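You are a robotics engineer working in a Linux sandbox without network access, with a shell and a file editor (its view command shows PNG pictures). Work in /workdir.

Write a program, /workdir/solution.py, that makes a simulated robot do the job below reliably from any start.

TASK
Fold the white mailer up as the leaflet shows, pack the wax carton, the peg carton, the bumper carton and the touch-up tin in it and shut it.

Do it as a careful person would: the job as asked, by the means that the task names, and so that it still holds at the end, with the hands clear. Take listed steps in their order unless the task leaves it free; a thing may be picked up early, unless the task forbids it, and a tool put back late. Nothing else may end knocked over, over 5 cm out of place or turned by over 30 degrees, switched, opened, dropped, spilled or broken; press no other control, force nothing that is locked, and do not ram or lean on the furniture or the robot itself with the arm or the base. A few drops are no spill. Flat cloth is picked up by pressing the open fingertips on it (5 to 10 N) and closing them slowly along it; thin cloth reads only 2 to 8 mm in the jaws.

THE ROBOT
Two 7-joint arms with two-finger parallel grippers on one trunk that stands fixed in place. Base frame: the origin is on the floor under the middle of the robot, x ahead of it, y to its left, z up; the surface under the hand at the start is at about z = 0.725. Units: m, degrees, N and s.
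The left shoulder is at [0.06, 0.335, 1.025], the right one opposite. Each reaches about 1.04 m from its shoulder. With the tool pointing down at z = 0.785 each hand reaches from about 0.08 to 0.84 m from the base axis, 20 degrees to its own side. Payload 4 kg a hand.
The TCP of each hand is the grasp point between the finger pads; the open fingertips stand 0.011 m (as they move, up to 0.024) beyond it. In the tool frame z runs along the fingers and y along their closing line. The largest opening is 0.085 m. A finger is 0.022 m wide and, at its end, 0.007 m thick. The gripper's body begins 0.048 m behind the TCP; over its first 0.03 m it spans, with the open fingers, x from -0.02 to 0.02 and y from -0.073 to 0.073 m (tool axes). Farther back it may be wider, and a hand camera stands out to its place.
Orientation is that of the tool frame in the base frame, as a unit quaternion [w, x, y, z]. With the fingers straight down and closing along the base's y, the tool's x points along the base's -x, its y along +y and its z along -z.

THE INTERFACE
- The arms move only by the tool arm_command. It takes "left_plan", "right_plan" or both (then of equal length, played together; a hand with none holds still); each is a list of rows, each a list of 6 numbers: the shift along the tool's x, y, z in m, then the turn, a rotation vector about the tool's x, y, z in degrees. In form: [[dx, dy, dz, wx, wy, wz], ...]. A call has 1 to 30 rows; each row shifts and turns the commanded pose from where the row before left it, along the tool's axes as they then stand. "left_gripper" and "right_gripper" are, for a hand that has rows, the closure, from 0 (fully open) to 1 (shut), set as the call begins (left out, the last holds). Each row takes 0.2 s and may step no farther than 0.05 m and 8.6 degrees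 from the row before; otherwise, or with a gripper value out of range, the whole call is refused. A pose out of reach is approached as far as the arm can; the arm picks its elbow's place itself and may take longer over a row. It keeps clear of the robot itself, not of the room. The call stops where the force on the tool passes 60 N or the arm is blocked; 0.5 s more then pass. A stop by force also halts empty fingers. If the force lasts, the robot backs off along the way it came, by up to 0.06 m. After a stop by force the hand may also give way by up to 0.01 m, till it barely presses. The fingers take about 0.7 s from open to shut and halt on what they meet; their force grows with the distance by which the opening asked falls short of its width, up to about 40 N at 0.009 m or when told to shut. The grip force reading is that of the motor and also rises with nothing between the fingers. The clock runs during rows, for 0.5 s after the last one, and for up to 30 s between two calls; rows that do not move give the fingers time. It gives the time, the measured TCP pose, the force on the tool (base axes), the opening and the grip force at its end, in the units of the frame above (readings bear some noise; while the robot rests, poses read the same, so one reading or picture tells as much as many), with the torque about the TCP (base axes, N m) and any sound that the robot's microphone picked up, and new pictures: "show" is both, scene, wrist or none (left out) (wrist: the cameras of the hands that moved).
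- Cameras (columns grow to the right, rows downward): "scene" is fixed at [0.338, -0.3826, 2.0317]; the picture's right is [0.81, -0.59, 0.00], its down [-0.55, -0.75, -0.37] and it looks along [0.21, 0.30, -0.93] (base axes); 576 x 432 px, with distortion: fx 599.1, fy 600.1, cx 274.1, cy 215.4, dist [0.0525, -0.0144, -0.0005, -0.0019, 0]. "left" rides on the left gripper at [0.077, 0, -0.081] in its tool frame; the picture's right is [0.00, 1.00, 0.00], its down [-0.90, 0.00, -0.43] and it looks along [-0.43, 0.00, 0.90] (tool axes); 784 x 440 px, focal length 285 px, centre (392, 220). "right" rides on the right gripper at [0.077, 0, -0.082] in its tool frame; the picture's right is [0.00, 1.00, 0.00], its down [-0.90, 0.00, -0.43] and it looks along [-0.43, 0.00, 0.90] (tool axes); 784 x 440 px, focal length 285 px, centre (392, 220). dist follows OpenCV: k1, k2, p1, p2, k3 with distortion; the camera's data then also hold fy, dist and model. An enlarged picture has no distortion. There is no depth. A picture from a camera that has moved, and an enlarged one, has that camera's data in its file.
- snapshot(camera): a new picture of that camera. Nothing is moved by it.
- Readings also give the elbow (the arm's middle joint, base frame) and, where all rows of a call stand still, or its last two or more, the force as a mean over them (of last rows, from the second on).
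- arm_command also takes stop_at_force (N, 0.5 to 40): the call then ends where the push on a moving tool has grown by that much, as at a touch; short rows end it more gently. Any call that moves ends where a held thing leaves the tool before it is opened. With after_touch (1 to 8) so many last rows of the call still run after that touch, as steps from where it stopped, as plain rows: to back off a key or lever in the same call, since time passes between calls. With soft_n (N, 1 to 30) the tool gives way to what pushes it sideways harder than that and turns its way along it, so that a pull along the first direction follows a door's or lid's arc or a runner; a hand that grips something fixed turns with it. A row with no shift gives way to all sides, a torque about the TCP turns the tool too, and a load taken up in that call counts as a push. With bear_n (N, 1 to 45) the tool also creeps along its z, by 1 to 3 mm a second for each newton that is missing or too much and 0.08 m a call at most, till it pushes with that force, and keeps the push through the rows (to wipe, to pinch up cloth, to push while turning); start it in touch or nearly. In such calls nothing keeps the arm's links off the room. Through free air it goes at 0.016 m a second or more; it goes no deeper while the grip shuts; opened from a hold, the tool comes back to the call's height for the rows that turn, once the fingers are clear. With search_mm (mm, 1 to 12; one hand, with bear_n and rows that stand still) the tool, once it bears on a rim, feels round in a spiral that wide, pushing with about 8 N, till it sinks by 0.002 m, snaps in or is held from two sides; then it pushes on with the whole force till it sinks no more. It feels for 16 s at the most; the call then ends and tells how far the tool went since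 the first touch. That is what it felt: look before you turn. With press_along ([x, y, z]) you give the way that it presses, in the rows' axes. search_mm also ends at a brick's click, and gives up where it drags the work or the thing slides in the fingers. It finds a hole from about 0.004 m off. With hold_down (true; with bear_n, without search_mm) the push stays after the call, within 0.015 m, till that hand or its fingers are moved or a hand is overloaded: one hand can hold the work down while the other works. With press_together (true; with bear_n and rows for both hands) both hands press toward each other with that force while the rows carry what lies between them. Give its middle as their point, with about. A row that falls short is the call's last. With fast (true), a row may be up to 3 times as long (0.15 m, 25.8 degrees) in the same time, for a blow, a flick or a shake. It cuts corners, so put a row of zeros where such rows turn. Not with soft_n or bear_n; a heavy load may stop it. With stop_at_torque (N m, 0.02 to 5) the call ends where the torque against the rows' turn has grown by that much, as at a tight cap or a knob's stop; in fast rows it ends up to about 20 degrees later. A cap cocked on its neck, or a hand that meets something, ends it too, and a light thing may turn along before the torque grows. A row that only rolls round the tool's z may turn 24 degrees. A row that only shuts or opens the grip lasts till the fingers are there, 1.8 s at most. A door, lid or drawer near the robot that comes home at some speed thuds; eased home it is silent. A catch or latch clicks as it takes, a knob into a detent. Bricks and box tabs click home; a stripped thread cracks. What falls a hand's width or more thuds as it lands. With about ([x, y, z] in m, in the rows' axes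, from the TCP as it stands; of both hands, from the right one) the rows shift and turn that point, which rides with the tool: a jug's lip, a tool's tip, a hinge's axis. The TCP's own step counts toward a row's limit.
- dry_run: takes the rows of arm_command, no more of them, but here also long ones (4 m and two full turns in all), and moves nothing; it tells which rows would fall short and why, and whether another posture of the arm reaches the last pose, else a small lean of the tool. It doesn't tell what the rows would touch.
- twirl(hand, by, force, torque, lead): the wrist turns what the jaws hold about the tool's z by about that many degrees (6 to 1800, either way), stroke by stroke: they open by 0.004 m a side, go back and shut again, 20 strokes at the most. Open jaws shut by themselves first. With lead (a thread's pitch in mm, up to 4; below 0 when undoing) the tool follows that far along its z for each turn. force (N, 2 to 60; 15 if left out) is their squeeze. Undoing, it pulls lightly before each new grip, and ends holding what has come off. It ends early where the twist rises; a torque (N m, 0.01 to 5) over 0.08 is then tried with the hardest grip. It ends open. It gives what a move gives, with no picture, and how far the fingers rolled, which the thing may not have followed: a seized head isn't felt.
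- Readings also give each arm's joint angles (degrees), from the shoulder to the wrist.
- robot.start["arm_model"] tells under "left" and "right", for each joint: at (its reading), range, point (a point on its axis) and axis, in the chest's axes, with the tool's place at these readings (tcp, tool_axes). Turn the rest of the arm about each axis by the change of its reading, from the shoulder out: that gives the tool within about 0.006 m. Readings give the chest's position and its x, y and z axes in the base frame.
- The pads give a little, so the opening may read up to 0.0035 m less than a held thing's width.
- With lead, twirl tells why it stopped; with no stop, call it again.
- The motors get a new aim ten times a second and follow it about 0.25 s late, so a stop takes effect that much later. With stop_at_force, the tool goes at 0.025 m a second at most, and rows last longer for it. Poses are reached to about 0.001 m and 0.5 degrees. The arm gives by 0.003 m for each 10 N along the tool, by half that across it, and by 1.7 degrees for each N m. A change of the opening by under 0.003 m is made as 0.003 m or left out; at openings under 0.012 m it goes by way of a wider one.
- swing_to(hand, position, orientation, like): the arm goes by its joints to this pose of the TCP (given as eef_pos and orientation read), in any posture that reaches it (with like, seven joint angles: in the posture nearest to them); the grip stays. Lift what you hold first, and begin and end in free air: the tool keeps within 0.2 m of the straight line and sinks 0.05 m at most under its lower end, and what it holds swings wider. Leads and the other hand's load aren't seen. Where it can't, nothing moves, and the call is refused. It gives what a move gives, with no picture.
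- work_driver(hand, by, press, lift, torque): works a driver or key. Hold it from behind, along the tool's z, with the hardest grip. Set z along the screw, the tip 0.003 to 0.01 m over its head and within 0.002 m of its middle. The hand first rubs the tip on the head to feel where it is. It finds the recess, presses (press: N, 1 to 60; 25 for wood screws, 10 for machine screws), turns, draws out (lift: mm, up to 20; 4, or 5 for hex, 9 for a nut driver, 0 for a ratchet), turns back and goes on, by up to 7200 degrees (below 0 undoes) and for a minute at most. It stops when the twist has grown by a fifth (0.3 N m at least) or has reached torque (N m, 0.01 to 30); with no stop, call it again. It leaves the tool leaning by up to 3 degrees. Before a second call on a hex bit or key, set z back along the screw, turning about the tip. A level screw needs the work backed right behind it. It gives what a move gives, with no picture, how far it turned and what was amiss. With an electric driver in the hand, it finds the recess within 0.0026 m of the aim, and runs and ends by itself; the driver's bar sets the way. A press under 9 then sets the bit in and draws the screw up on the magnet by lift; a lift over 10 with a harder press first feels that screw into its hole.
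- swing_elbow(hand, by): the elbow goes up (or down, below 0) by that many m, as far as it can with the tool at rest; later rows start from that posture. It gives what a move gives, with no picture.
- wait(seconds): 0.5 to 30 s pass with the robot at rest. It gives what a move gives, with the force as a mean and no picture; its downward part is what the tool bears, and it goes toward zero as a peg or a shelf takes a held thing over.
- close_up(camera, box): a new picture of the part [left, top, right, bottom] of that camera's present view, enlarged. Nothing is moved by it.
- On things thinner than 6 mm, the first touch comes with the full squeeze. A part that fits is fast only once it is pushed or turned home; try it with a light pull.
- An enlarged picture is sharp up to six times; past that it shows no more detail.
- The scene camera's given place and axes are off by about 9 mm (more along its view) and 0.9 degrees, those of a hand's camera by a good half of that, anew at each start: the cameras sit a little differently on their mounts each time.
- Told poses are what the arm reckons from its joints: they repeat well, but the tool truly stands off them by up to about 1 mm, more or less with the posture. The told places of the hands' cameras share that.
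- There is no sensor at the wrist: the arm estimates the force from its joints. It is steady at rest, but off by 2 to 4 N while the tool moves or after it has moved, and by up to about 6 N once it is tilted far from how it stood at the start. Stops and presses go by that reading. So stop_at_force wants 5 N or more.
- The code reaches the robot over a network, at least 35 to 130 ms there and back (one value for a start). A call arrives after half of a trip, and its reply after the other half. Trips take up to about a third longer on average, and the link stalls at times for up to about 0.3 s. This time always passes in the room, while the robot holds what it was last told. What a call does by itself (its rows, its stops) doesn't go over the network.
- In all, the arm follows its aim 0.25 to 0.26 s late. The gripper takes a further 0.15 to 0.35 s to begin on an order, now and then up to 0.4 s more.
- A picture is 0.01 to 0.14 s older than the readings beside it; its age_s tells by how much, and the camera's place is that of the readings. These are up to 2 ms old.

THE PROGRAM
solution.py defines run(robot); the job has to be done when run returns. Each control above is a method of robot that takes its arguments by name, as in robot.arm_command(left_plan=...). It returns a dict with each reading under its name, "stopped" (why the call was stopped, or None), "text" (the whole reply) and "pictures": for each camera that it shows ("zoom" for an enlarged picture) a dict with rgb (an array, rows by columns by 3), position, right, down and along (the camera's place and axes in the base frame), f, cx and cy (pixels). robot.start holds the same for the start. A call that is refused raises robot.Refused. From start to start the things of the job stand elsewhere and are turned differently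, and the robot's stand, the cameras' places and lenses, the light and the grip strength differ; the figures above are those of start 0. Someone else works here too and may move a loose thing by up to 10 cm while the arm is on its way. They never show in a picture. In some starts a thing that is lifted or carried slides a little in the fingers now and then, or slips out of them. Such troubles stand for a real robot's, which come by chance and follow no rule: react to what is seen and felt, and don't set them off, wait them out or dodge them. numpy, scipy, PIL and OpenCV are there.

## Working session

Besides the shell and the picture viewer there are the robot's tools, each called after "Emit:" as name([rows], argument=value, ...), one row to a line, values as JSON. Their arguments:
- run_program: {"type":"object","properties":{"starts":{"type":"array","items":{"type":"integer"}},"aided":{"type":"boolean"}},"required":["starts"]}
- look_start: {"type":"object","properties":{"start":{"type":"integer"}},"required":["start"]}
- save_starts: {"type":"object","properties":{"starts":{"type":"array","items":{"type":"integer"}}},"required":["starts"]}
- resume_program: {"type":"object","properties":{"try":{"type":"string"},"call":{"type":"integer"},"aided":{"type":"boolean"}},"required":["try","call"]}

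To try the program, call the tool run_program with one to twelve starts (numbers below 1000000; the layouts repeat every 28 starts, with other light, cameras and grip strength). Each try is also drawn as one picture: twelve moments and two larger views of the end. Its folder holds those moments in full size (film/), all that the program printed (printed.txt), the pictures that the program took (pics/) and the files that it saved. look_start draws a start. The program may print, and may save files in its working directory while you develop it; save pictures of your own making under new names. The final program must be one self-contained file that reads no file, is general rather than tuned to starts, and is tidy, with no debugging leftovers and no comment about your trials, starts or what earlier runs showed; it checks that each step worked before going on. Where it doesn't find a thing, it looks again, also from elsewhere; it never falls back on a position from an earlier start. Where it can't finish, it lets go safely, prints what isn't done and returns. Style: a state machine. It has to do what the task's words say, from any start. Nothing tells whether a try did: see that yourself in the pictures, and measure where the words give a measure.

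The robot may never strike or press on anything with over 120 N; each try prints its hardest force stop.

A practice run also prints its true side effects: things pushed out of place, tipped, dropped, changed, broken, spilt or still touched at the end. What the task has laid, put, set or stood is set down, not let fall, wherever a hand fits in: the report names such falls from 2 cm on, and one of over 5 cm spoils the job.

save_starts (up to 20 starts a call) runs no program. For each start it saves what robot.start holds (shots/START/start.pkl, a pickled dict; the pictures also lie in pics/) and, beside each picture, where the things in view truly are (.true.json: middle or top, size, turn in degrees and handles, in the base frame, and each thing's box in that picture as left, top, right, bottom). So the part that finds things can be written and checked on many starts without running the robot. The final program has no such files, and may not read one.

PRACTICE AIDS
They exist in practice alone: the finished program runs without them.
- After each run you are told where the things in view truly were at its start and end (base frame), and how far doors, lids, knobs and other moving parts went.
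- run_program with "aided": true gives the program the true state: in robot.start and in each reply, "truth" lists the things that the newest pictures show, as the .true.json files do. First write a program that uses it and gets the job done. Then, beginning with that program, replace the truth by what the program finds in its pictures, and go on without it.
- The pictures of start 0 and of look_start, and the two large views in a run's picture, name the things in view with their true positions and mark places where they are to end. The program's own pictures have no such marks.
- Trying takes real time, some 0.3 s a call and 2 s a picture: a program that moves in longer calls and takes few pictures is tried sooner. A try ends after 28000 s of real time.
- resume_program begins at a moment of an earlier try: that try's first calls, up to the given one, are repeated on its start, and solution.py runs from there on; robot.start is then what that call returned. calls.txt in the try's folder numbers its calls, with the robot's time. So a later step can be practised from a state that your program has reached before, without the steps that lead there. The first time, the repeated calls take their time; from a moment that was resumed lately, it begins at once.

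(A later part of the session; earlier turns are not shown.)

```bash
cd /workdir/dev; cat job.py; cat last.sh show.sh mont.py res.py dat.py; ls /workdir/runs | tail -20
```

```text
# ---------------------------------------------------------------- the job

class Job:
    """A state machine: each state looks, does one step if it is still needed, and names the state that follows."""

    def __init__(self, robot):
        self.arms = Arms(robot)
        self.eyes = Eyes(self.arms)
        self.items = the_items()
        self.packed = []
        self.tries = collections.Counter()

    @property
    def M(self):
        return self.eyes.frame

    def attempt(self, what, most=3):
        self.tries[what] += 1; log('==', what, self.tries[what])
        if self.tries[what] > most:
            raise GiveUp(what)

    def run(self):
        state = self.survey
        while state:
            try:
                state = state()
            except Trouble as trouble:
                log('!! TROUBLE', trouble)
                self.attempt('trouble', 4)
                self.withdraw()
                self.eyes.look()

    def withdraw(self):
        arms = self.arms
        now = {hand: arms.pose(hand) for hand in HANDS}
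        arms.follow({hand: [T] for hand, T in now.items()}, step=8)
        arms.follow({hand: [T] for hand, T in now.items()}, widths={hand: max(42, arms.width(hand) + 8) for hand in HANDS}, rest=3)
        arms.follow({hand: [backed(T, 60), raised(backed(T, 60), max(0, 900 - T[2, 3]))] for hand, T in now.items()}, step=20)

    def survey(self):
        self.attempt('survey')
        self.eyes.survey(self.items)
        return self.clear_way

    def take(self, item, height):
        """Look at an item from close by, grip it and lift it; gives the hand and its grip."""
        arms = self.arms
        for _ in range(4):
            hand, grip, seen = HAND_OF[item.side], choose_grip(item), item.frame
            arms.travel({hand: raised(seen @ item_grip(*grip), 80)}, widths={hand: min(grip[0] + 28, 84)})
            self.eyes.find(item, hand)
            if max(offset(seen, item.frame)) < 8:
                break
        else:
            raise Trouble(f'the {item.name} does not keep its place')
        T = item.frame @ item_grip(*grip)
        arms.move(hand, raised(T, 35), step=20, rest=1)
        self.eyes.find(item, hand); log('   low', offset(seen, item.frame))
        arms.move(hand, T, step=5, rest=1, stop_at_force=8)
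        arms.move(hand, T, width=grip[0] - 5, rest=4); rep(f'grip {grip}')
        arms.move(hand, raised(T, 10), raised(T, height), step=15); rep('up')
        self.check_held(item, hand, grip)
        return hand, grip

    def check_held(self, item, hand, grip):
        if self.arms.width(hand) < grip[0] - 4.5:
            raise Trouble(f'the {item.name} is not in the fingers')

    def park(self, item):
        self.attempt('park ' + item.name, 4)
        hand, grip = self.take(item, 45)
        held = item_grip(*grip)
        place = pose(parking_place(item, self.items, self.M))
        place = min((place @ pose(R=spin((0, 0, turn))) for turn in range(0, 360, 90) if reaches(hand, raised(place @ pose(R=spin((0, 0, turn))) @ held, 45))),
                    key=lambda F: abs(F[1, 0]) * 1000 * (not item.round) + abs(Arms.tilt_and_yaw(hand, F @ held)[3]))
        self.arms.travel({hand: raised(place @ held, 45)})
        self.check_held(item, hand, grip)
        set_down(self.arms, hand, place @ held, grip[0])
        self.arms.move(hand, raised(place @ held, 110))
        item.frame = place

    def clear_way(self):
        for item in sorted(self.items, key=lambda item: -abs(item.frame[1, 3])):
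            if in_the_way(item.frame[:3, 3], item.radius, self.M) or not easy(item):
                self.park(item)
                return self.clear_way
        return self.square_up

    def square_up(self):
        distance, angle = offset(self.M, WORK)
        if distance < 8 and angle < 2:
            return self.back_wall
        self.attempt('slide the blank', 8)
        slide_blank(self.arms, self.M)
        self.eyes.look()
        return self.clear_way

    def back_wall(self):
        folds = self.eyes.folds
        if folds['back wall'] > 65:
            return self.front_wall
        if folds['right lid wing'] < 25:
            self.attempt('lift wing')
            lift_wing(self.arms, self.M)
        else:
            self.attempt('raise the back wall', 1)
            raise_back(self.arms, self.M, folds['right lid wing'])
        self.eyes.look()
        return self.back_wall

    def front_wall(self):
        if self.eyes.folds['front wall'] > 65:
            return self.ears
        self.attempt('raise the front wall')
        raise_front(self.arms, self.M)
        self.eyes.look()
        return self.front_wall

    def ears(self):
        for side in (1, -1):
            ends = [end for end, name in ((1, 'back'), (-1, 'front')) if self.eyes.folds[f'{HAND_OF[side]} {name} ear'] < 65]
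            if ends:
                self.attempt(f'fold the {HAND_OF[side]} ears', 2)
                fold_ears(self.arms, self.M, side, ends)
                self.eyes.look()
                return self.ears
        return self.lift_sides

    def lift_sides(self):
        for side in (1, -1):
            if self.eyes.folds[HAND_OF[side] + ' outer wall'] < 25:
                self.attempt(f'lift the {HAND_OF[side]} side')
                lift_side(self.arms, self.M, side)
                self.eyes.look()
                return self.lift_sides
        draw_upright(self.arms, self.M, -1, 90 - self.eyes.folds['front wall'])
        leave_wall(self.arms, 'right')
        self.eyes.look()
        return self.roll_sides

    def roll_sides(self):
        folds = self.eyes.folds
        for side in (-1, 1):
            if folds[HAND_OF[side] + ' wall top'] + folds[HAND_OF[side] + ' inner wall'] < 170:
                self.attempt(f'roll the {HAND_OF[side]} side in', 1)
                if side < 0:
                    roll_left(self.arms, self.M, 90 - folds['back wall'])
                else:
                    roll_right(self.arms, self.M)
                self.eyes.look()
                return self.roll_sides
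        return self.pack

    def pack(self):
        item = next((item for item in self.items if not self.eyes.inside(item)), None)
        if item is None:
            return self.wings
        self.attempt('pack the ' + item.name, 4)
        arms, M = self.arms, self.M
        gate = lambda R: pose(apply(M, (item.side * 300, -30, 125)), R)
        arms.travel({HAND_OF[item.side]: gate((item.frame @ item_grip(*choose_grip(item)))[:3, :3])})
        hand, grip = self.take(item, 45)
        P = M @ pose((*item.place, 3), spin((0, 0, -90))) @ item_grip(grip[0], 0, grip[2], 0)
        arms.travel({hand: raised(gate(P[:3, :3]), -55)})
        arms.move(hand, gate(P[:3, :3]), raised(P, 95))
        self.check_held(item, hand, grip)
        set_down(arms, hand, P, grip[0])
        if item.slide:
            slide_aside(arms, hand, M, item)
        arms.move(hand, shifted(arms.aim[hand], M[:3, :3] @ (0, -10, 110)), step=25)
        self.eyes.look()
        return self.pack

    def wings(self):
        folds = self.eyes.folds
        for side in (-1, 1):
            if folds[HAND_OF[side] + ' lid wing'] < 88:
                self.attempt(f'fold the {HAND_OF[side]} wing', 2)
                fold_wing(self.arms, self.M, side, folds['lid'], 182)
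                self.eyes.look()
                return self.wings
        return self.tuck

    def tuck(self):
        if self.eyes.folds['tuck flap'] > 40:
            return self.lid
        self.attempt('fold the tuck flap', 2)
        bend_tuck(self.arms, self.M, self.eyes.folds['lid'])
        self.eyes.look()
        return self.tuck

    def lid(self):
        if self.eyes.folds['lid'] > 86:
            return None
        self.attempt('shut the lid', 1)
        shut_lid(self.arms, self.M, self.eyes.folds['lid'])
        self.eyes.look()
        return self.lid


def run(robot):
    try:
        Job(robot).run()
    except GiveUp as what:
        print('not done:', what)
    except Exception:
        import traceback; log(traceback.format_exc()[-700:])
#!/bin/bash
ls -d /workdir/runs/* | sort -V | tail -1
#!/bin/bash
# show.sh [N last zooms] [cols] [scale]
cd /workdir/dev; d=$(./last.sh); echo $d; cat $d/log.txt; rm -f /tmp/a.png; python3 mont.py ${2:-4} ${3:-0.5} $(ls $d/pics/*_zoom.png | tail -${1:-12}) 2>/dev/null
import sys,glob
from PIL import Image, ImageDraw
def mont(files,out,cols=3,scale=1):
    ims=[Image.open(f).convert('RGB') for f in files]
    w=max(i.size[0] for i in ims); h=max(i.size[1] for i in ims)
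    rows=(len(ims)+cols-1)//cols
    W=Image.new('RGB',(w*cols,h*rows))
    for k,(i,f) in enumerate(zip(ims,files)):
        ImageDraw.Draw(i).text((3,3),f.split('/')[-1],fill=(255,0,0))
        W.paste(i,((k%cols)*w,(k//cols)*h))
    if scale!=1: W=W.resize((int(W.size[0]*scale),int(W.size[1]*scale)),Image.LANCZOS)
    W.save(out)
if __name__=='__main__':
    mont(sys.argv[3:],'/tmp/a.png',int(sys.argv[1]),float(sys.argv[2]))
"""res.py RUN CALL -> r.py with the aims at that call"""
import sys,json,glob
d=glob.glob(f'/workdir/runs/{int(sys.argv[1]):03d}_*')[0]; n=int(sys.argv[2])
t=[float(l.split()[1]) for l in open(d+'/calls.txt') if l.split()[0]==str(n)][0]
A=[json.loads(l) for l in open(d+'/aims.txt')]; a=[x for x in A if x[0]<=t+.06][-1]
open('/workdir/dev/r.py','w').write(f'RESUME={a[1]}\n'); print(d,t,a[0])
import pickle,glob,json,numpy as np,cv2,os
def recs(d,pics=True):
    R=[];f=open(d+'/data.pk','rb')
    while True:
        try: R.append(pickle.load(f))
        except EOFError: break
    if pics:
        S={}
        for p in glob.glob(d+'/pics/*.png'):
            im=cv2.imread(p); S[int(im.astype(int).sum())]=(p,im[:,:,::-1].copy())
        for r in R: r['file'],r['pic']['rgb']=S.get(r['sum'],(None,None))
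    return R
034_start15
035_start15
036_start15
037_start15
039_start12
039_start22
039_start3
039_start8
040_start3
041_start12
041_start3
041_start8
042_start3
043_start3
044_start31
044_start40
044_start8
045_start31
045_start33
045_start47
```

```bash
cd /workdir/runs; cat 045_start33/log.txt | cut -c1-170 | tail -75; ls 045_start33
```

```text
  126 80 | l:w0.0/15 d[-5,-6,-21] F[-2,1,37] r:w3.5/20 d[0,-2,-4] 
  127 100 | l:w0.0/15 d[-5,-6,-21] F[-2,1,37] r:w4.8/21 d[0,-2,-10] F[3,0,16] 
  129 120 | l:w0.0/15 d[-5,-6,-21] F[-2,1,37] r:w3.3/20 d[1,3,-11] F[7,-6,16] 
  130 140 | l:w0.0/15 d[-5,-6,-21] F[-2,1,37] r:w3.3/20 d[1,4,-12] F[7,-8,17] 
  132 163 | l:w0.0/14 d[-5,-6,-21] F[-2,1,37] r:w3.3/20 d[1,3,-11] F[5,-8,17] 
  135 100 | l:w0.0/15 d[-5,-6,-22] F[-2,-1,40] r:w3.3/20 F[7,-4,-6] 
  137 straight | l:w0.0/15 d[-4,-6,-22] F[-2,-1,40] r:w3.3/20 F[4,-5,-7] 
154 LOOK 502.0 2.0 -92.0 RBE=-34 RLW=24 LBE=-34 FW=1 L=-16 BW=82
== raise the front wall 1
  163 held | l:w31.9 r:w0.0/20 d[3,-7,-20] F[3,1,35] 
  166 table | l:w31.9 r:w0.0/19 d[3,-7,-20] F[3,1,36] 
  167 bite | l:w31.9 d[1,5,1] F[-1,-7,2] r:w0.0/20 d[3,-7,-20] F[3,1,35] 
  170 edge | l:w31.7 d[1,3,1] F[-2,-6,-4] r:w0.0/20 d[4,-8,-19] F[2,2,34] 
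  182 peak | l:w33.7/4 d[0,4,-9] F[-2,-13,19] r:w0.0/21 d[4,-8,-19] F[2,2,34] 
STOP stopped in row 3 (left hand): the held thing left the tool; the commanded pose i
200 LOOK 504.0 3.0 -93.0 LFE=-38 FW=86 RFE=-38
   stale LOW
== fold the right ears 1
  207 held | l:w0.0/15 d[-2,-6,-16] F[0,4,30] r:w0.0/20 
  215 peak | l:w0.0/15 d[-2,-6,-16] F[0,4,30] r:w0.0/20 
  229 peak | l:w0.0/15 d[-2,-6,-16] F[0,4,30] r:w0.0/20 
241 LOOK 504.0 3.0 -93.0 LOW=-1 RBE=80 FW=82 RFE=84
   stale BW
== fold the left ears 1
  250 held | l:w0.0/20 r:w0.0/15 d[2,-6,-15] F[1,0,33] 
  258 peak | l:w0.0/19 r:w0.0/16 d[2,-6,-15] F[1,0,33] 
  270 peak | l:w0.0/20 r:w0.0/15 d[2,-6,-15] F[1,0,33] 
285 LOOK 503.0 3.0 -93.0 LOW=0 LFE=80 LBE=80 L=-17
   stale BW
== lift the right side 1
  292 held | l:w0.0/15 d[-5,-7,-22] F[0,2,36] r:w31.7 
  295 table | l:w0.0/15 d[-5,-7,-22] F[0,2,36] r:w31.7 
  296 bite | l:w0.0/15 d[-5,-7,-22] F[0,2,36] r:w31.7 d[-4,-2,-2] F[5,-1,7] 
  300 edge | l:w0.0/14 d[-5,-7,-22] F[0,2,36] r:w31.7 d[-5,0,0] F[7,-3,2] 
  307 90 | l:w0.0/15 d[-5,-7,-22] F[0,2,36] r:w31.7 
318 LOOK 503.0 3.0 -93.0 ROW=40 RWT=1 BW=65 RIW=1
   stale LOW LWT
== lift the left side 1
  325 held | l:w31.7 r:w0.0/15 d[4,-7,-22] F[2,0,34] 
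  327 table | l:w31.7 r:w0.0/15 d[4,-7,-22] F[2,0,34] 
  329 bite | l:w31.7 d[4,-1,-2] F[-6,1,4] r:w0.0/15 d[4,-7,-22] F[2,0,34] 
  332 edge | l:w31.2 d[4,-1,0] F[-8,0,1] r:w0.0/15 d[4,-7,-22] F[2,0,34] 
  338 90 | l:w31.7 r:w0.0/15 d[4,-7,-22] F[2,0,34] 
350 LOOK 503.0 3.0 -93.0 LOW=40 LWT=1 LIW=1 FW=80
  356 ear | r:w2.9/20 
  358 swung | r:w2.9/19 d[0,1,-6] F[0,-4,13] 
  364 left | r:w42.0 
372 LOOK 502.0 2.0 -93.0 LOW=38 LFE=82 FW=87
== roll the left side in 1
  380 held | l:w31.9 r:w0.0/15 d[5,-8,-22] F[1,0,37] 
  385 90 | l:w31.9 r:w0.0/15 d[5,-8,-22] F[1,0,37] 
  389 200 | l:w34.8/7 d[1,-2,-19] F[-10,-4,38] r:w0.0/15 d[5,-8,-22] F[1,1,36] 
STOP stopped in row 4 (left hand): the held thing left the tool; the commanded pose i
  402 72 | l:w71.5 r:w0.0/15 d[4,-7,-22] F[3,-2,40] 
  406 120 | l:w67.5/12 d[-11,1,-13] F[9,-1,22] r:w0.0/15 d[4,-7,-22] F[3,-1,39] 
  415 ear | l:w66.4/10 d[-5,-1,-8] F[4,0,16] r:w3.5/21 d[6,2,0] F[-6,-2,1] 
  418 swung | l:w65.1/7 d[-5,-1,-7] F[4,0,14] r:w3.3/20 d[6,-12,-18] F[-3,10,27] 
  420 130 | l:w65.6/18 d[-3,-1,-7] F[0,-1,14] r:w3.3/20 d[5,-7,-12] F[-3,7,18] 
  422 140 | l:w66.4/15 d[-3,-1,-11] F[2,-2,20] r:w3.3/20 d[5,-7,-11] F[-4,6,16] 
  424 150 | l:w70.4/4 d[-3,-1,-3] F[3,1,6] r:w3.3/20 d[5,-6,-10] F[-4,6,15] 
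  425 160 | l:w68.0/6 d[-2,-1,-4] F[2,-1,8] r:w3.3/20 d[5,-6,-10] F[-4,5,15] 
  426 170 | l:w67.5/4 d[-3,-1,-4] F[4,1,8] r:w3.3/20 d[5,-5,-9] F[-4,5,15] 
STOP stopped in row 3 (left hand): the held thing left the tool; the commanded pose i
  429 180 | l:w68.0/4 d[-4,-1,-2] F[6,1,6] r:w3.3/20 d[4,-4,-9] F[-5,3,13] 
  431 leant | l:w67.5 d[-3,-3,-2] F[3,5,5] r:w3.3/20 d[4,-3,-8] F[-5,3,12] 
  432 palm 12 | l:w71.3/5 d[-2,-3,-7] F[0,3,15] r:w3.3/20 d[4,-3,-8] F[-5,3,11] 
  433 palm 4 | l:w71.9/5 d[-3,-3,-12] F[2,1,26] r:w3.3/20 d[4,-3,-8] F[-5,3,10] 
  434 palm -4 | l:w71.9/5 d[-4,-3,-19] F[0,-1,40] r:w3.3/20 d[4,-2,-7] F[-5,3,9] 
  436 palm -12 | l:w71.9/5 d[-5,-2,-27] F[-2,-3,54] r:w3.3/20 d[4,-2,-7] F[-5,3,8] 
  441 left | l:w69.3/4 d[-6,-2,-26] F[-1,-3,53] r:w42.0 
  451 left | l:w42.5 r:w42.0 
   moved white mailer [0.492, -0.027, 0.726] -89.0
460 LOOK 492.0 -27.0 -89.0 LOW=51 LWT=18 LFE=81 LIW=60 ROW=38 FW=82 L=-18
   stale BW
== roll the left side in 2
aims.txt
calls.txt
data.pk
film
film.png
log.txt
pics
printed.txt
solution.py
trace.txt
```

```bash
cd /workdir/runs; for r in 031 032 033; do echo == $r; cat ${r}_start15/log.txt | cut -c1-170 | tail -42; done
```

```text
== 031
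234 grip 3.0 | 514 -76 1 -94 0 RFE=90  | lag l[-2, 1, 1]
235 down | 514 -76 1 -94 0 FW=92 fw=92  | lag l[-2, 1, 1] r[1, -1, -7] Fr[2, 3, 16]
240 left | 514 -75 0 -94 0 RFE=88  | lag l[-2, 1, 1]
245 grip 3.0 | 515 -76 0 -94 0 RBE=90  | lag l[-2, 1, 1] r[1, 2, 1]
247 down | 515 -76 1 -94 0 BW=82 bw=82 lid=59  | lag l[-2, 1, 1] r[1, 1, -10] Fr[3, -6, 19]
251 left | 516 -74 0 -95 0 RBE=81  | lag l[-2, 1, 1]
251 M | 516 -74 0 -95 0   | lag l[-2, 1, 1]
258 held | 516 -74 0 -95 0 LFE=88  | lag Fr[0, 5, 41]
264 90 | 516 -74 0 -95 0 LIW=4 LWT=4 BW=79 LBE=89 bw=78  | lag Fr[0, 5, 41]
266 150 | 516 -74 0 -95 0 LIW=14 LWT=49 LOW=90 LBE=94 LFE=90  | lag Fr[0, 5, 41]
268 200 | 516 -74 0 -95 0 LIW=56 LWT=58 LBE=95 BW=80 bw=80  | lag Fr[0, 5, 41]
271 rest | 516 -74 0 -95 0 RFE=87 FW=91 LIW=27 LWT=30 LOW=49  | lag l[-1, 2, 1] Fr[0, 4, 42]
278 72 | 516 -74 0 -95 0 LWT=41 LIW=34 LOW=88 LBE=90 BW=77 fw=91 bw=77  | lag Fr[0, 5, 41]
280 100 | 516 -74 0 -95 0 LWT=55 LIW=45 LOW=90 LBE=95  | lag Fr[0, 4, 41]
STOP stopped in row 2 (left hand): the held thing left the tool; the commanded pose i
286 130 w40.0 | 516 -74 0 -95 0 LWT=45 LIW=82 LBE=93 BW=78 bw=78  | lag l[0, -1, -2] Fl[-1, -2, 6] Fr[3, 0, 46]
289 150 w30.3 | 516 -74 0 -95 0 LWT=39 LIW=104 LBE=89  | lag l[0, -1, -4] Fl[-2, 1, 8] Fr[3, 0, 46]
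291 170 w23.3 | 516 -74 0 -95 0 LWT=41 LIW=114 BW=80 bw=80  | lag l[-3, -1, -7] Fl[3, -1, 15] Fr[3, 0, 46]
293 180 w17.0 | 516 -74 0 -95 0 LWT=48 LIW=117 BW=81 bw=81  | lag l[-3, -1, -6] Fl[3, 1, 12] Fr[3, 0, 46]
295 shut w9.2 | 516 -74 0 -95 0 LWT=56 LIW=123 BW=82 bw=82  | lag l[0, -1, -3] Fl[-2, 0, 8] Fr[3, 0, 46]
297 down w9.2 | 516 -74 0 -95 0 LWT=58 LIW=121  | lag l[0, -1, -11] Fl[-5, -5, 21] Fr[3, 1, 45]
298 down w9.2 | 516 -74 0 -95 0 LWT=60 LIW=120  | lag Fl[-7, -7, 35] Fr[3, 1, 45]
299 down w9.2 | 516 -74 0 -95 0 LWT=61 LIW=119  | lag Fl[-10, -10, 45] Fr[3, 1, 45]
302 M | 516 -74 0 -95 0 LWT=62 LIW=118 lid=61  | lag Fl[-11, -9, 44]
309 90 | 516 -74 0 -95 0 LWT=65 LIW=115 RIW=4 RWT=4 ROW=86 RBE=89  | lag Fl[-10, -9, 43]
311 150 | 516 -74 0 -95 0 LWT=66 LIW=114 RIW=13 RWT=50 ROW=90 RBE=90 RFE=90  | lag Fl[-10, -9, 43]
313 200 | 516 -74 0 -95 0 LWT=67 LIW=113 RIW=36 RWT=78 bw=84  | lag Fl[-10, -9, 43]
315 rest | 516 -74 0 -95 0 LWT=68 LIW=112 RIW=15 RWT=38 BW=84  | lag r[0, 0, 2] Fl[-10, -9, 43]
323 72 | 516 -74 0 -95 0 LWT=72 LIW=108 RWT=53 RIW=19  | lag Fl[-9, -8, 41]
324 100 | 516 -74 0 -95 0 RWT=71 LWT=73 LIW=107 RIW=26  | lag Fl[-9, -8, 41]
328 130 w39.2 | 517 -75 0 -95 0 RWT=89 LWT=76 LIW=105 RIW=37 bw=85  | lag Fl[-8, -7, 40]
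STOP stopped in row 2 (right hand): the held thing left the tool; the commanded pose 
332 150 w27.8 | 517 -75 1 -95 0 RWT=94 LWT=77 LIW=103 RIW=54  | lag Fl[-7, -4, 38]
336 170 w19.6 | 517 -75 0 -95 0 RWT=97 LIW=102 RIW=65  | lag r[1, 0, -4] Fl[-7, -4, 37]
337 180 w18.9 | 517 -75 0 -95 0 RWT=94 LWT=79 RIW=70 ROW=89 bw=86  | lag r[3, 0, -4] Fl[-7, -4, 38] Fr[-2, 4, 5]
338 shut w18.1 | 517 -75 0 -95 0 RWT=90 LIW=101 RIW=75  | lag r[2, 0, -4] Fl[-7, -5, 37] Fr[-1, 4, 6]
   heard click, click
340 down w17.8 | 517 -75 0 -95 0 RWT=88 LWT=80 RIW=78  | lag r[2, 0, -12] Fl[-6, -4, 36] Fr[2, -1, 22]
341 down w17.8 | 517 -75 0 -95 0   | lag Fl[-6, -3, 36] Fr[5, -4, 38]
342 down w17.8 | 517 -75 0 -95 0 RWT=87 RIW=79  | lag Fl[-6, -3, 35] Fr[8, -8, 54]
347 left | 517 -75 1 -95 0 RIW=46 RWT=56 BW=87 bw=87 lid=64  | lag Fl[-6, -5, 36]
353 left | 517 -75 0 -95 0 LWT=78 RBE=85  | lag
== 032
233 grip 3.0 | 514 -77 1 -94 0 RFE=90 ROW=40 RWT=1 RBE=80 RIW=1 FW=83 LIW=1 BW=75 RLW=19 LWT=1 fw=84 bw=75 lid=52  | lag
235 swung | 515 -77 0 -94 0 FW=92 fw=92  | lag r[0, 0, -6] Fr[1, -5, 14]
236 back | 515 -77 1 -94 0 FW=90 fw=90  | lag r[0, -1, -4] Fr[0, 2, 6]
241 left | 515 -77 0 -94 0 RFE=86 L=-22  | lag
241 M | 515 -77 0 -94 0   | lag
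253 90 | 515 -77 0 -94 0 LIW=4 LWT=4 LOW=86 LBE=88  | lag Fr[0, 1, 40]
257 200 | 515 -77 0 -94 0 LIW=79 LWT=36 LOW=90 LBE=93 LFE=90  | lag l[0, -1, -2] Fr[0, 1, 40]
259 rest | 515 -77 0 -94 0 LIW=38 LWT=26 LOW=48  | lag Fr[0, 2, 40]
266 72 | 515 -77 0 -94 0 LIW=47 LWT=32 LOW=86 RFE=85 LBE=88 FW=89 fw=89  | lag Fr[0, 1, 40]
270 120 | 515 -77 0 -94 0 LWT=37 LIW=80 LOW=89 LBE=91  | lag l[0, 0, -3] Fr[0, 1, 40]
279 grip 3.0 | 515 -77 0 -94 0 LWT=39 LIW=82 RBE=90 LOW=88 LBE=89 bw=77  | lag
281 swung | 517 -79 0 -93 0 LIW=79 LWT=43 LOW=84 bw=92  | lag r[0, -3, -5] Fr[0, 8, 10]
282 back | 516 -79 0 -94 0 LFE=89 bw=90  | lag r[0, -1, -2] Fr[2, 3, 5]
284 130 w45.5 f1.0 | 516 -79 1 -94 0 LIW=83 LWT=49  | lag r[0, -1, -2] Fr[2, 3, 5]
285 140 w41.4 f1.0 | 517 -79 0 -94 0 LIW=91 LOW=86  | lag r[0, 0, -2] Fr[2, 4, 5]
286 150 w36.6 f0.3 | 517 -78 1 -94 0 LIW=100 LOW=88 LWT=50  | lag r[0, 0, -2] Fr[2, 4, 5]
287 160 w29.2 f1.1 | 517 -78 1 -94 0 LIW=110 LOW=90  | lag r[0, 0, -2] Fr[2, 4, 5]
289 170 w17.8 f3.1 | 518 -78 0 -95 0 LIW=123 LFE=90 LBE=90  | lag l[2, 0, -1] r[-1, -1, -2] Fr[1, 3, 6]
291 180 w10.7 f5.5 | 518 -78 0 -95 0 LIW=121 LWT=58  | lag r[-1, 0, -2] Fr[2, 3, 6]
292 down w10.7 | 518 -78 0 -95 0 LIW=120 LWT=60  | lag l[0, -1, -4] r[-1, 0, -2] Fl[-3, 0, 8]
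294 down w10.4 | 518 -78 0 -95 0   | lag l[0, -2, -10] r[-1, 0, -2] Fl[-6, -4, 19]
295 down w11.1 | 518 -78 0 -95 0   | lag r[-1, 0, -2] Fl[-8, -7, 34]
301 left | 519 -81 1 -94 0 BW=90 lid=68  | lag l[-2, -2, -8] Fl[-3, 2, 15]
301 M | 519 -81 1 -94 0   | lag l[-2, -2, -8] Fl[-3, 2, 15]
310 90 | 519 -81 1 -94 0 RIW=6 RWT=6 RLW=16 ROW=84 RFE=89  | lag l[-2, -2, -8] Fl[-1, -2, 12]
313 200 | 519 -81 1 -94 0 RIW=14 RWT=98 ROW=90  | lag l[-2, -2, -8] Fl[-2, -2, 13]
316 rest | 519 -81 1 -94 0 RIW=6 RWT=48 ROW=47  | lag l[-2, -2, -8] Fl[0, -2, 14]
323 72 | 519 -81 1 -94 0 RWT=61 RIW=7 ROW=89  | lag l[-2, -2, -8] Fl[-1, -1, 14]
328 120 | 520 -78 0 -94 0 RWT=99 RIW=21 ROW=90 RFE=90  | lag l[1, -3, -8] r[-7, -1, -4] Fl[-5, 1, 16] Fr[13, 0, 11]
329 130 w51.4 f10.9 | 520 -77 0 -94 0 RIW=44  | lag l[2, -3, -8] r[-10, -1, -3] Fl[-6, -1, 15] Fr[14, 2, 9]
330 140 w48.1 f9.6 | 521 -75 0 -94 0 RIW=59  | lag l[3, -4, -8] r[-8, -2, -2] Fl[-9, 1, 18] Fr[14, 2, 7]
332 150 w50.0 f21.1 | 521 -75 0 -94 0 RIW=60  | lag l[3, -4, -8] r[-7, -2, -7] Fl[-9, 0, 16] Fr[14, 0, 16]
333 160 w52.9 f20.3 | 521 -75 0 -94 0 RBE=91  | lag l[4, -4, -8] r[-4, -2, -10] Fl[-9, 2, 17] Fr[10, -2, 23]
335 170 w53.6 f20.8 | 521 -75 0 -94 0   | lag l[4, -4, -8] r[0, -2, -13] Fl[-9, 2, 17] Fr[7, -2, 26]
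336 180 w53.3 f19.8 | 521 -75 0 -94 0   | lag l[3, -4, -8] r[5, -2, -14] Fl[-9, 2, 17] Fr[0, -2, 27]
337 down w57.0 | 521 -75 0 -94 0 RIW=62 RWT=98  | lag l[3, -4, -8] Fl[-8, 0, 15] Fr[-1, -1, 32]
339 down w59.2 | 521 -75 0 -94 0 RBE=90  | lag l[3, -4, -8] Fl[-8, 3, 16] Fr[0, -3, 48]
STOP stopped in row 4 (right hand): the force on the tool passed its limit at 63 N (t
341 down w54.0 | 522 -75 1 -94 0 RIW=82 RWT=84  | lag l[4, -5, -8] Fl[-11, 0, 17] Fr[4, -1, 10]
STOP stopped in row 3 (right hand): the held thing left the tool; the commanded pose 
353 left | 520 -80 1 -94 0 RIW=50 RLW=19 RWT=59  | lag l[-1, -3, -8] Fl[-2, 1, 12]
358 left | 515 -62 83 -96 19 LIW=104 LOW=88 LWT=45 RFE=86 ROW=51 RBE=87 fw=102 bw=76  | lag
== 033
253 90 | 516 -76 0 -94 0 LIW=4 RFE=85 LWT=4 FW=89 LOW=86 LBE=88 fw=89  | lag Fr[2, 1, 41]
257 200 | 516 -76 0 -94 0 LIW=79 LWT=36 LOW=90 LBE=93 LFE=90  | lag l[0, -1, -2] Fr[2, 1, 40]
259 rest | 516 -76 0 -94 0 LIW=39 LWT=26 LOW=48  | lag Fr[2, 1, 40]
266 72 | 516 -76 0 -94 0 LWT=34 LIW=50 LOW=81 LBE=87 LFE=89  | lag Fr[2, 1, 40]
270 120 | 516 -76 0 -94 0 LWT=19 LIW=94 LOW=87 LBE=91 BW=76 bw=76  | lag l[-2, 0, -6] Fl[4, -3, 9] Fr[2, 1, 41]
279 grip 3.3 | 517 -76 0 -94 0 LWT=34 LIW=86 RBE=89 LBE=89 bw=77  | lag
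281 swung | 519 -77 0 -94 0 LIW=85 LWT=39 LOW=81 bw=92  | lag r[0, -4, -6] Fr[0, 9, 14]
282 back | 518 -77 0 -94 0 bw=90  | lag r[0, -2, -3]
283 130 w50.3 f0.9 | 518 -77 0 -94 0 LIW=96 LWT=33 LOW=83  | lag l[-1, -1, -2] r[0, -2, -3]
285 140 w43.7 f0.0 | 518 -77 1 -94 0 LIW=99 LWT=40 LOW=86  | lag r[0, -2, -3]
287 150 w37.7 f1.1 | 519 -76 1 -94 0 LIW=103 LOW=88 LWT=46  | lag r[1, -2, -3]
288 160 w29.2 f0.5 | 520 -76 1 -95 0 LIW=113 LOW=90 LWT=47  | lag r[1, -1, -3]
289 170 w19.6 f1.9 | 520 -76 0 -95 0 LIW=123 LBE=90 LFE=90  | lag l[2, -1, -1] r[0, -1, -3]
291 180 w11.1 f4.7 | 519 -76 1 -95 0 LIW=121 LWT=57 ROW=39  | lag r[0, -1, -3]
STOP stopped in row 4 (left hand): the held thing left the tool; the commanded pose i
295 leant | 519 -75 3 -95 1 LIW=120 LWT=58  | lag r[1, -1, -3]
296 palm 12 w10.0 | 519 -76 1 -95 0   | lag l[0, 0, -2] r[1, -1, -3] Fl[-4, -2, 6]
298 palm 4 w10.0 | 519 -76 0 -95 0 LIW=111 LWT=68  | lag l[0, -1, -8] r[1, -1, -3] Fl[-6, -4, 15]
   heard click, click
299 palm -4 w10.4 | 519 -76 0 -95 0 LIW=99 LWT=81  | lag r[1, -1, -3] Fl[-8, -7, 25]
300 palm -12 w10.7 | 519 -76 0 -95 0 LIW=91 LWT=89  | lag r[1, -1, -3] Fl[-10, -10, 38]
304 left | 519 -76 1 -95 0 LIW=90 LWT=91 BW=90 lid=67  | lag Fl[-10, -9, 37]
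304 M | 519 -76 1 -95 0   | lag Fl[-10, -9, 37]
314 90 | 519 -76 1 -95 0 RIW=5 RWT=5 ROW=85 RFE=89  | lag Fl[-9, -8, 37]
317 200 | 519 -76 0 -95 0 LIW=89 RIW=11 LWT=92 RWT=99 ROW=90  | lag r[0, 0, -2] Fl[-9, -7, 37]
320 rest | 519 -77 1 -95 0 RIW=2 RWT=50  | lag Fl[-8, -7, 36]
327 72 | 519 -77 1 -95 0 RWT=68 RIW=3 ROW=87  | lag Fl[-8, -6, 36]
331 120 | 519 -77 0 -95 0 RWT=92 RIW=22  | lag Fl[-7, -6, 36]
332 130 w50.0 f1.2 | 519 -77 0 -95 0 RWT=90 RIW=36  | lag Fl[-7, -6, 36]
334 140 w43.3 f1.1 | 519 -77 0 -95 0 RIW=37 RWT=98 ROW=89  | lag Fl[-8, -6, 36]
335 150 w37.7 f0.8 | 519 -77 0 -95 0 RIW=48  | lag Fl[-7, -6, 35]
336 160 w28.9 f3.0 | 519 -77 0 -95 0 RIW=61 ROW=90  | lag r[-2, -1, -2] Fl[-7, -6, 35]
338 170 w24.1 f18.4 | 519 -77 0 -95 0 RIW=79 RWT=86  | lag r[0, -1, -5] Fl[-7, -6, 35] Fr[1, 0, 9]
339 180 w10.4 f25.4 | 519 -77 0 -95 0 RIW=99 RWT=81  | lag r[-2, -1, -7] Fl[-6, -5, 36] Fr[6, -2, 15]
STOP stopped in row 4 (right hand): the held thing left the tool; the commanded pose 
343 leant | 518 -78 2 -96 1 RIW=98 LIW=87 RWT=82 LWT=94  | lag r[-2, 0, 1] Fl[-8, -5, 40] Fr[4, 4, -1]
344 palm 12 w9.6 | 518 -78 0 -96 0   | lag r[-2, 0, -3] Fl[-7, -4, 40] Fr[6, 3, 5]
346 palm 4 w9.6 | 518 -78 0 -96 0 RIW=97  | lag r[-2, 0, -6] Fl[-7, -4, 40] Fr[8, 1, 14]
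347 palm -4 w10.0 | 518 -78 0 -96 0 RIW=88 RWT=92  | lag r[-2, 0, -14] Fl[-7, -3, 40] Fr[10, -1, 29]
348 palm -12 w10.0 | 518 -78 0 -96 0 RIW=86 RWT=94  | lag Fl[-7, -3, 39] Fr[11, -5, 45]
353 left | 518 -79 1 -96 0   | lag Fl[-7, -4, 40]
358 left | 519 -80 0 -96 0 LWT=93  | lag
```

View /workdir/runs/045_start33/film.png

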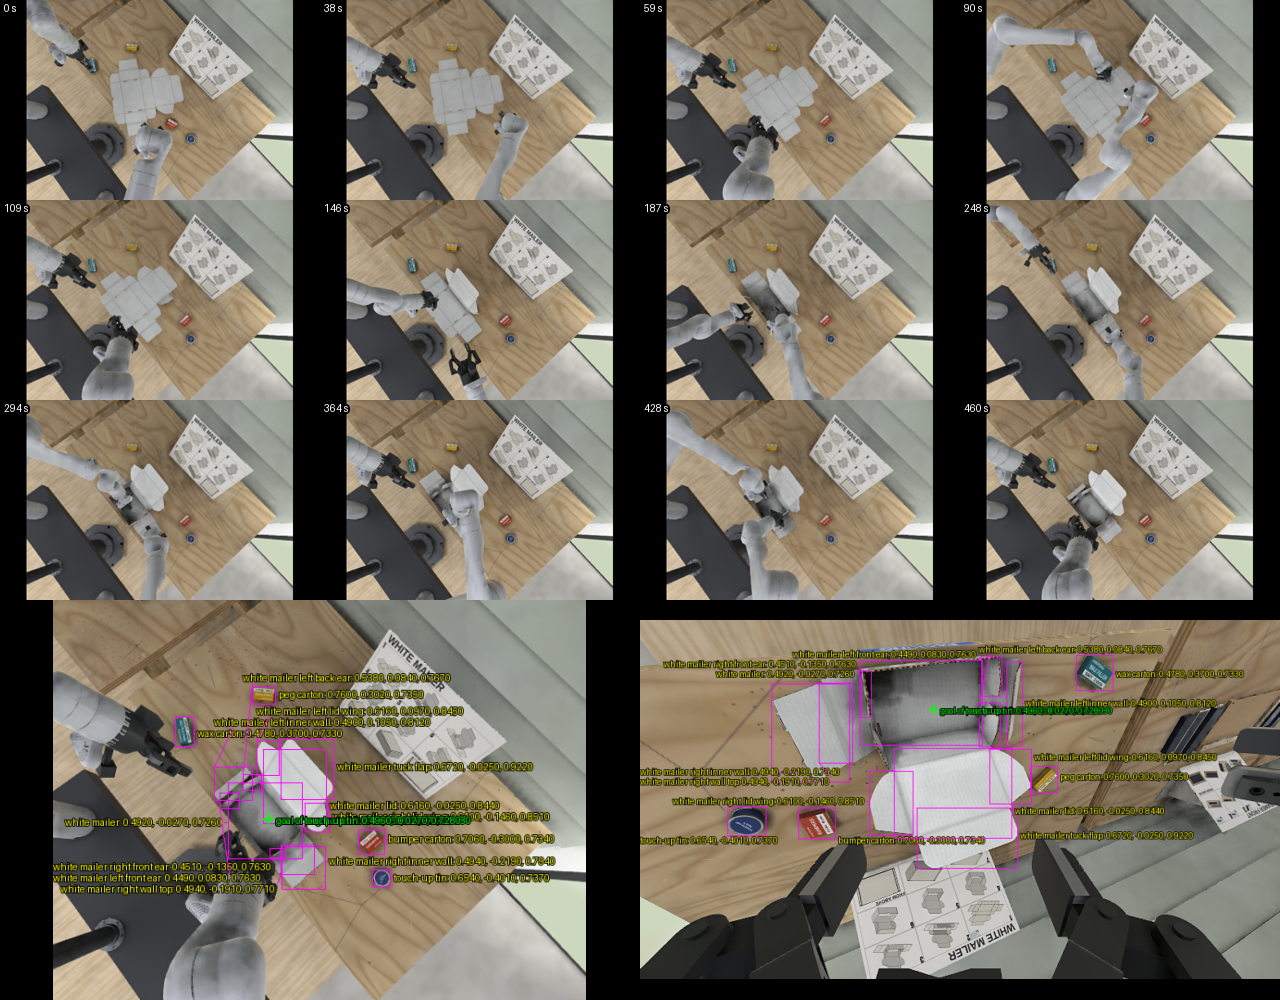

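```bash
cd /workdir/runs; ls 045_start33/pics | wc -l; ls 045_start33/pics | tail -12; grep -n "" 045_start33/trace.txt | tail -75 | cut -c1-150 | head -45; grep -E "LOOK|==" 045_start47/log.txt | cut -c1-140
```

```text
142
246_right.json
246_right.png
289_scene.json
289_scene.png
291_left.json
291_left.png
292_right.json
292_right.png
294_left.json
294_left.png
295_right.json
295_right.png
114:162 289.9 arm_c l[7,54,-35,94,29,36,41] left joints allow a turn about the tool's z of: [160.0, -290.0]
115:163 291.7 arm_c l[8,53,-34,96,30,33,40] left joints allow a turn about the tool's z of: [160.0, -290.0]
116:164 294.0 arm_c r[-13,47,-32,110,44,35,33] right joints allow a turn about the tool's z of: [310.0, -160.0]
117:165 295.0 arm_c r[-11,46,-30,112,47,30,29] right joints allow a turn about the tool's z of: [310.0, -170.0]
118:166 296.4 arm_c r[-10,46,-29,112,47,31,28] right joints allow a turn about the tool's z of: [310.0, -170.0]
119:167 299.7 arm_c r[-38,58,-50,109,39,32,58] right joints allow a turn about the tool's z of: [320.0, -140.0]
120:168 304.1 arm_c r[-55,74,-71,107,27,38,74] right joints allow a turn about the tool's z of: [330.0, -140.0]
121:169 306.6 arm_c r[-44,70,-70,109,26,28,66] right joints allow a turn about the tool's z of: [320.0, -150.0]
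122:170 309.0 arm_c r[-63,69,-80,102,22,52,76] right joints allow a turn about the tool's z of: [320.0, -140.0]
123:171 311.1 arm_c l[3,43,-43,89,23,52,44] left joints allow a turn about the tool's z of: [160.0, -280.0]
124:173 314.0 arm_c l[-65,51,-82,102,6,51,88] r[-67,57,-91,105,19,51,74] left joints allow a turn about the tool's z of: [150.0, -310.0] right joints 
125:176 317.5 arm_c l[-50,32,-103,98,31,64,122] r[-46,38,-109,99,40,68,111] left joints allow a turn about the tool's z of: [90.0, -340.0] right joint
126:179 321.4 arm_c l[-22,39,-46,97,33,58,57] r[0,46,-51,90,32,53,30] left joints allow a turn about the tool's z of: [140.0, -320.0] right joints all
127:180 323.0 arm_c r[5,56,-42,95,41,37,24] right joints allow a turn about the tool's z of: [280.0, -170.0]
128:181 324.8 arm_c r[5,55,-40,97,42,34,23] right joints allow a turn about the tool's z of: [280.0, -170.0]
129:182 326.4 arm_c l[-17,52,-38,100,43,45,56] left joints allow a turn about the tool's z of: [140.0, -320.0]
130:183 327.3 arm_c l[-16,53,-38,98,42,47,57] left joints allow a turn about the tool's z of: [140.0, -320.0]
131:184 328.7 arm_c l[-15,53,-38,98,42,47,56] left joints allow a turn about the tool's z of: [140.0, -320.0]
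132:185 332.1 arm_c l[-37,62,-52,101,36,40,67] left joints allow a turn about the tool's z of: [130.0, -320.0]
133:186 335.7 arm_c l[-51,75,-70,98,23,48,82] left joints allow a turn about the tool's z of: [130.0, -330.0]
134:187 338.3 arm_c l[-42,71,-70,102,21,38,75] left joints allow a turn about the tool's z of: [140.0, -320.0]
135:188 341.4 arm_c l[-57,70,-76,92,18,61,84] left joints allow a turn about the tool's z of: [130.0, -320.0]
136:189 343.5 arm_c r[0,45,-50,90,31,53,30] right joints allow a turn about the tool's z of: [270.0, -170.0]
137:191 346.4 arm_c l[-65,56,-88,102,15,52,80] r[-67,58,-92,106,19,51,73] left joints allow a turn about the tool's z of: [150.0, -310.0] right joints
138:194 349.9 arm_c l[-47,37,-107,98,38,68,116] r[-46,38,-109,99,41,69,111] left joints allow a turn about the tool's z of: [90.0, -340.0] right joint
139:197 352.6 arm_c r[-9,52,-71,95,52,72,103] right joints allow a turn about the tool's z of: [360.0, -80.0]
140:198 354.2 arm_c r[-6,60,-64,100,62,63,97] right joints allow a turn about the tool's z of: [360.0, -80.0]
141:199 356.2 arm_c r[-6,60,-64,100,62,63,97] right joints allow a turn about the tool's z of: [360.0, -80.0]
142:200 358.0 arm_c r[-7,68,-66,85,52,74,112] right joints allow a turn about the tool's z of: [360.0, -70.0]
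143:201 358.9 arm_c r[-7,67,-66,87,53,72,110] right joints allow a turn about the tool's z of: [360.0, -70.0]
144:202 360.5 arm_c r[-7,67,-66,87,53,72,110] right joints allow a turn about the tool's z of: [360.0, -70.0]
145:203 362.4 arm_c r[-7,67,-66,87,53,72,110] right joints allow a turn about the tool's z of: [360.0, -70.0]
146:204 364.0 arm_c r[-7,59,-71,78,46,85,116] right joints allow a turn about the tool's z of: [360.0, -70.0]
147:206 368.1 arm_c l[-65,56,-88,102,15,53,80] r[-67,55,-88,106,14,50,79] left joints allow a turn about the tool's z of: [150.0, -310.0] right joints
148:209 371.6 arm_c l[-47,37,-107,98,38,67,116] r[-48,35,-108,99,37,66,114] left joints allow a turn about the tool's z of: [90.0, -340.0] right joint
149:212 376.1 arm_c l[-58,70,-76,91,18,62,85] r[-3,43,-49,93,29,50,34] left joints allow a turn about the tool's z of: [130.0, -320.0] right joints al
150:213 377.7 arm_c r[3,54,-39,98,37,34,30] right joints allow a turn about the tool's z of: [290.0, -170.0]
151:214 379.5 arm_c r[4,53,-37,100,38,31,28] right joints allow a turn about the tool's z of: [290.0, -170.0]
152:215 385.2 arm_c l[-43,70,-71,102,20,39,75] left joints allow a turn about the tool's z of: [140.0, -320.0]
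153:216 388.9 arm_c l[-13,53,-51,98,25,36,53] left joints allow a turn about the tool's z of: [150.0, -300.0]
154:217 390.7 arm_c l[-30,61,-64,102,21,34,65] left joints allow a turn about the tool's z of: [150.0, -310.0] stopped in row 4 (left hand): the held 
155:218 391.7 arm_c r[3,53,-37,100,38,32,29] right joints allow a turn about the tool's z of: [290.0, -170.0]
156:219 394.0 arm_c l[-49,66,-66,98,23,48,79] left joints allow a turn about the tool's z of: [130.0, -320.0]
157:220 398.1 arm_c l[-45,72,-81,98,52,60,140] left joints allow a turn about the tool's z of: [50.0, -360.0]
158:221 402.0 arm_c l[-29,71,-76,100,57,49,125] left joints allow a turn about the tool's z of: [60.0, -360.0]
== survey 1
20 LOOK 571.0 -2.0 -98.0 
== park touch-up tin 1
== slide the blank 1
62 LOOK 514.0 0.0 -92.0 
== slide the blank 2
80 LOOK 505.0 0.0 -92.0 
== lift wing 1
114 LOOK 505.0 0.0 -92.0 RLW=42
== raise the back wall 1
160 LOOK 504.0 1.0 -91.0 RBE=-36 LBE=-36 RLW=24 FW=1 BW=82 L=-18
== raise the front wall 1
206 LOOK 506.0 1.0 -93.0 LFE=-38 RFE=-38 FW=86
== fold the right ears 1
247 LOOK 506.0 1.0 -93.0 RBE=81 RFE=81 FW=82
== fold the left ears 1
289 LOOK 506.0 1.0 -93.0 LBE=79 LFE=80 FW=81
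== lift the right side 1
323 LOOK 505.0 2.0 -93.0 ROW=40 RWT=1 RIW=1 BW=67
== lift the left side 1
356 LOOK 505.0 1.0 -93.0 LWT=1 LOW=40 LIW=1 FW=80
379 LOOK 504.0 1.0 -92.0 LOW=38 LFE=82 RFE=82 FW=87 L=-19
== roll the left side in 1
466 LOOK 448.0 19.0 -83.0 LWT=28 LOW=51 LIW=72 ROW=32 RFE=81 FW=82
== roll the left side in 2
```

```bash
cd /workdir/runs; tail -22 045_start31/log.txt | cut -c1-200; tail -28 045_start31/trace.txt | cut -c1-330 | sed 's/[a-z]* joints allow a turn about the tool.s z of: \[[^]]*\]//g'
```

```text
  119 table | l:w0.0/16 d[-4,-9,-25] F[1,4,25] r:w25.6 
  120 bite | l:w0.0/16 d[-4,-9,-25] F[1,4,25] r:w25.9 d[-3,-2,-2] F[5,1,5] 
  124 edge | l:w0.0/16 d[-4,-9,-25] F[1,4,26] r:w25.9 d[-4,-1,0] 
  129 wing | l:w0.0/16 d[-3,-9,-25] F[1,4,26] r:w25.6 
139 LOOK 506.0 -1.0 -91.0 RLW=42
== raise the back wall 1
  148 held | l:w0.0/16 d[-4,-6,-21] F[-1,2,34] r:w50.4 
  152 shut | l:w0.0/16 d[-4,-6,-21] F[-1,2,34] r:w3.2/21 
  155 80 | l:w0.0/16 d[-4,-6,-21] F[-2,1,34] r:w3.6/21 d[-2,-2,-4] F[1,6,4] 
  157 100 | l:w0.0/16 d[-4,-6,-21] F[-2,2,34] r:w4.7/23 d[-2,-3,-10] F[3,5,17] 
  158 120 | l:w0.0/16 d[-4,-6,-21] F[-2,2,34] r:w3.2/21 d[-2,1,-11] F[7,-1,20] 
  160 140 | l:w0.0/16 d[-4,-6,-21] F[-2,2,34] r:w3.2/21 d[-2,3,-11] F[9,-2,20] 
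  162 163 | l:w0.0/16 d[-4,-6,-21] F[-2,2,34] r:w3.6/21 d[0,2,-13] F[3,-2,20] 
  165 100 | l:w0.0/16 d[-4,-5,-22] F[-3,0,37] r:w3.2/21 
  166 straight | l:w0.0/16 d[-4,-5,-22] F[-3,0,40] r:w3.2/21 
STOP stopped in row 1 (left hand): the force on the tool passed its limit at 61 N (th
!! TROUBLE stopped in row 1 (left hand): the force on the tool passed its limit at 61 N (the readings are from after the stop); the commanded pose is now the measured one
== trouble 1
   moved white mailer [0.505, 0.008, 0.727] -92.0
184 LOOK 505.0 8.0 -92.0 LBE=-28 RBE=-28 L=-16 RLW=26
   stale BW
== raise the back wall 2
78 120.0 arm_c r[9,74,-18,33,17,78,77] 
79 123.7 arm_c r[-7,70,-29,52,7,59,82] 
80 126.5 arm_c r[-13,72,-38,54,1,58,89] 
81 129.0 arm_c r[-14,68,-35,53,2,63,87] 
82 130.1 arm_c r[-14,63,-36,50,2,70,85] 
83 132.8 arm_c l[-2,62,-32,52,-2,63,79] 
85 135.2 arm_c l[-59,37,-61,103,-20,54,113] r[-62,37,-65,106,-18,51,109]  
88 138.9 arm_c l[-55,15,-86,98,3,58,149] r[-57,16,-92,99,7,57,143]  
91 144.8 arm_c l[33,34,-13,120,78,20,65] r[-10,84,-24,20,-22,92,10]  
92 146.2 arm_c l[32,43,-14,121,105,23,38] 
93 148.1 arm_c l[30,44,-18,123,113,26,30] 
94 149.4 arm_c r[-8,84,-24,27,-23,84,11] 
95 151.6 arm_c r[-8,84,-24,27,-23,84,11] 
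96 155.4 arm_c r[-51,84,-68,100,-14,27,92] 
97 156.9 arm_c r[-53,88,-69,99,-9,34,102] 
98 158.5 arm_c r[-55,92,-70,100,-4,39,109] 
99 160.1 arm_c r[-58,95,-69,104,-2,36,113] 
100 161.6 arm_c r[-60,100,-68,106,2,33,119] 
101 164.6 arm_c r[-48,84,-65,91,-14,42,88] 
102 166.5 arm_c r[-58,95,-73,106,-1,28,114] 
103 168.3 arm_c r[-52,82,-67,104,-18,24,94] 
104 169.4 arm_c r[-52,82,-67,104,-18,23,94]  stops so far: 1, the hardest at 61 N stopped in row 1 (left hand): the force on the tool passed its limit at 61 N (the readings are from after the stop); the commanded pose is now the measured one
105 170.4 arm_c l[30,44,-18,123,113,27,30]  stops so far: 1, the hardest at 61 N
106 171.5 arm_c l[30,44,-18,123,112,26,31] r[-52,82,-67,104,-18,23,94]   stops so far: 1, the hardest at 61 N
107 173.9 arm_c l[30,44,-18,123,112,26,31] r[-52,82,-67,104,-18,23,94]   stops so far: 1, the hardest at 61 N
108 176.7 arm_c l[17,17,-35,116,46,36,97] r[-59,77,-68,105,-17,31,92]   stops so far: 1, the hardest at 61 N
110 180.7 arm_c l[-56,34,-55,102,-24,56,117] r[-66,45,-77,105,-4,49,96]   stops so far: 1, the hardest at 61 N
113 184.2 arm_c l[-53,11,-79,98,-4,58,155] r[-53,25,-99,99,22,60,129]   stops so far: 1, the hardest at 61 N
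```

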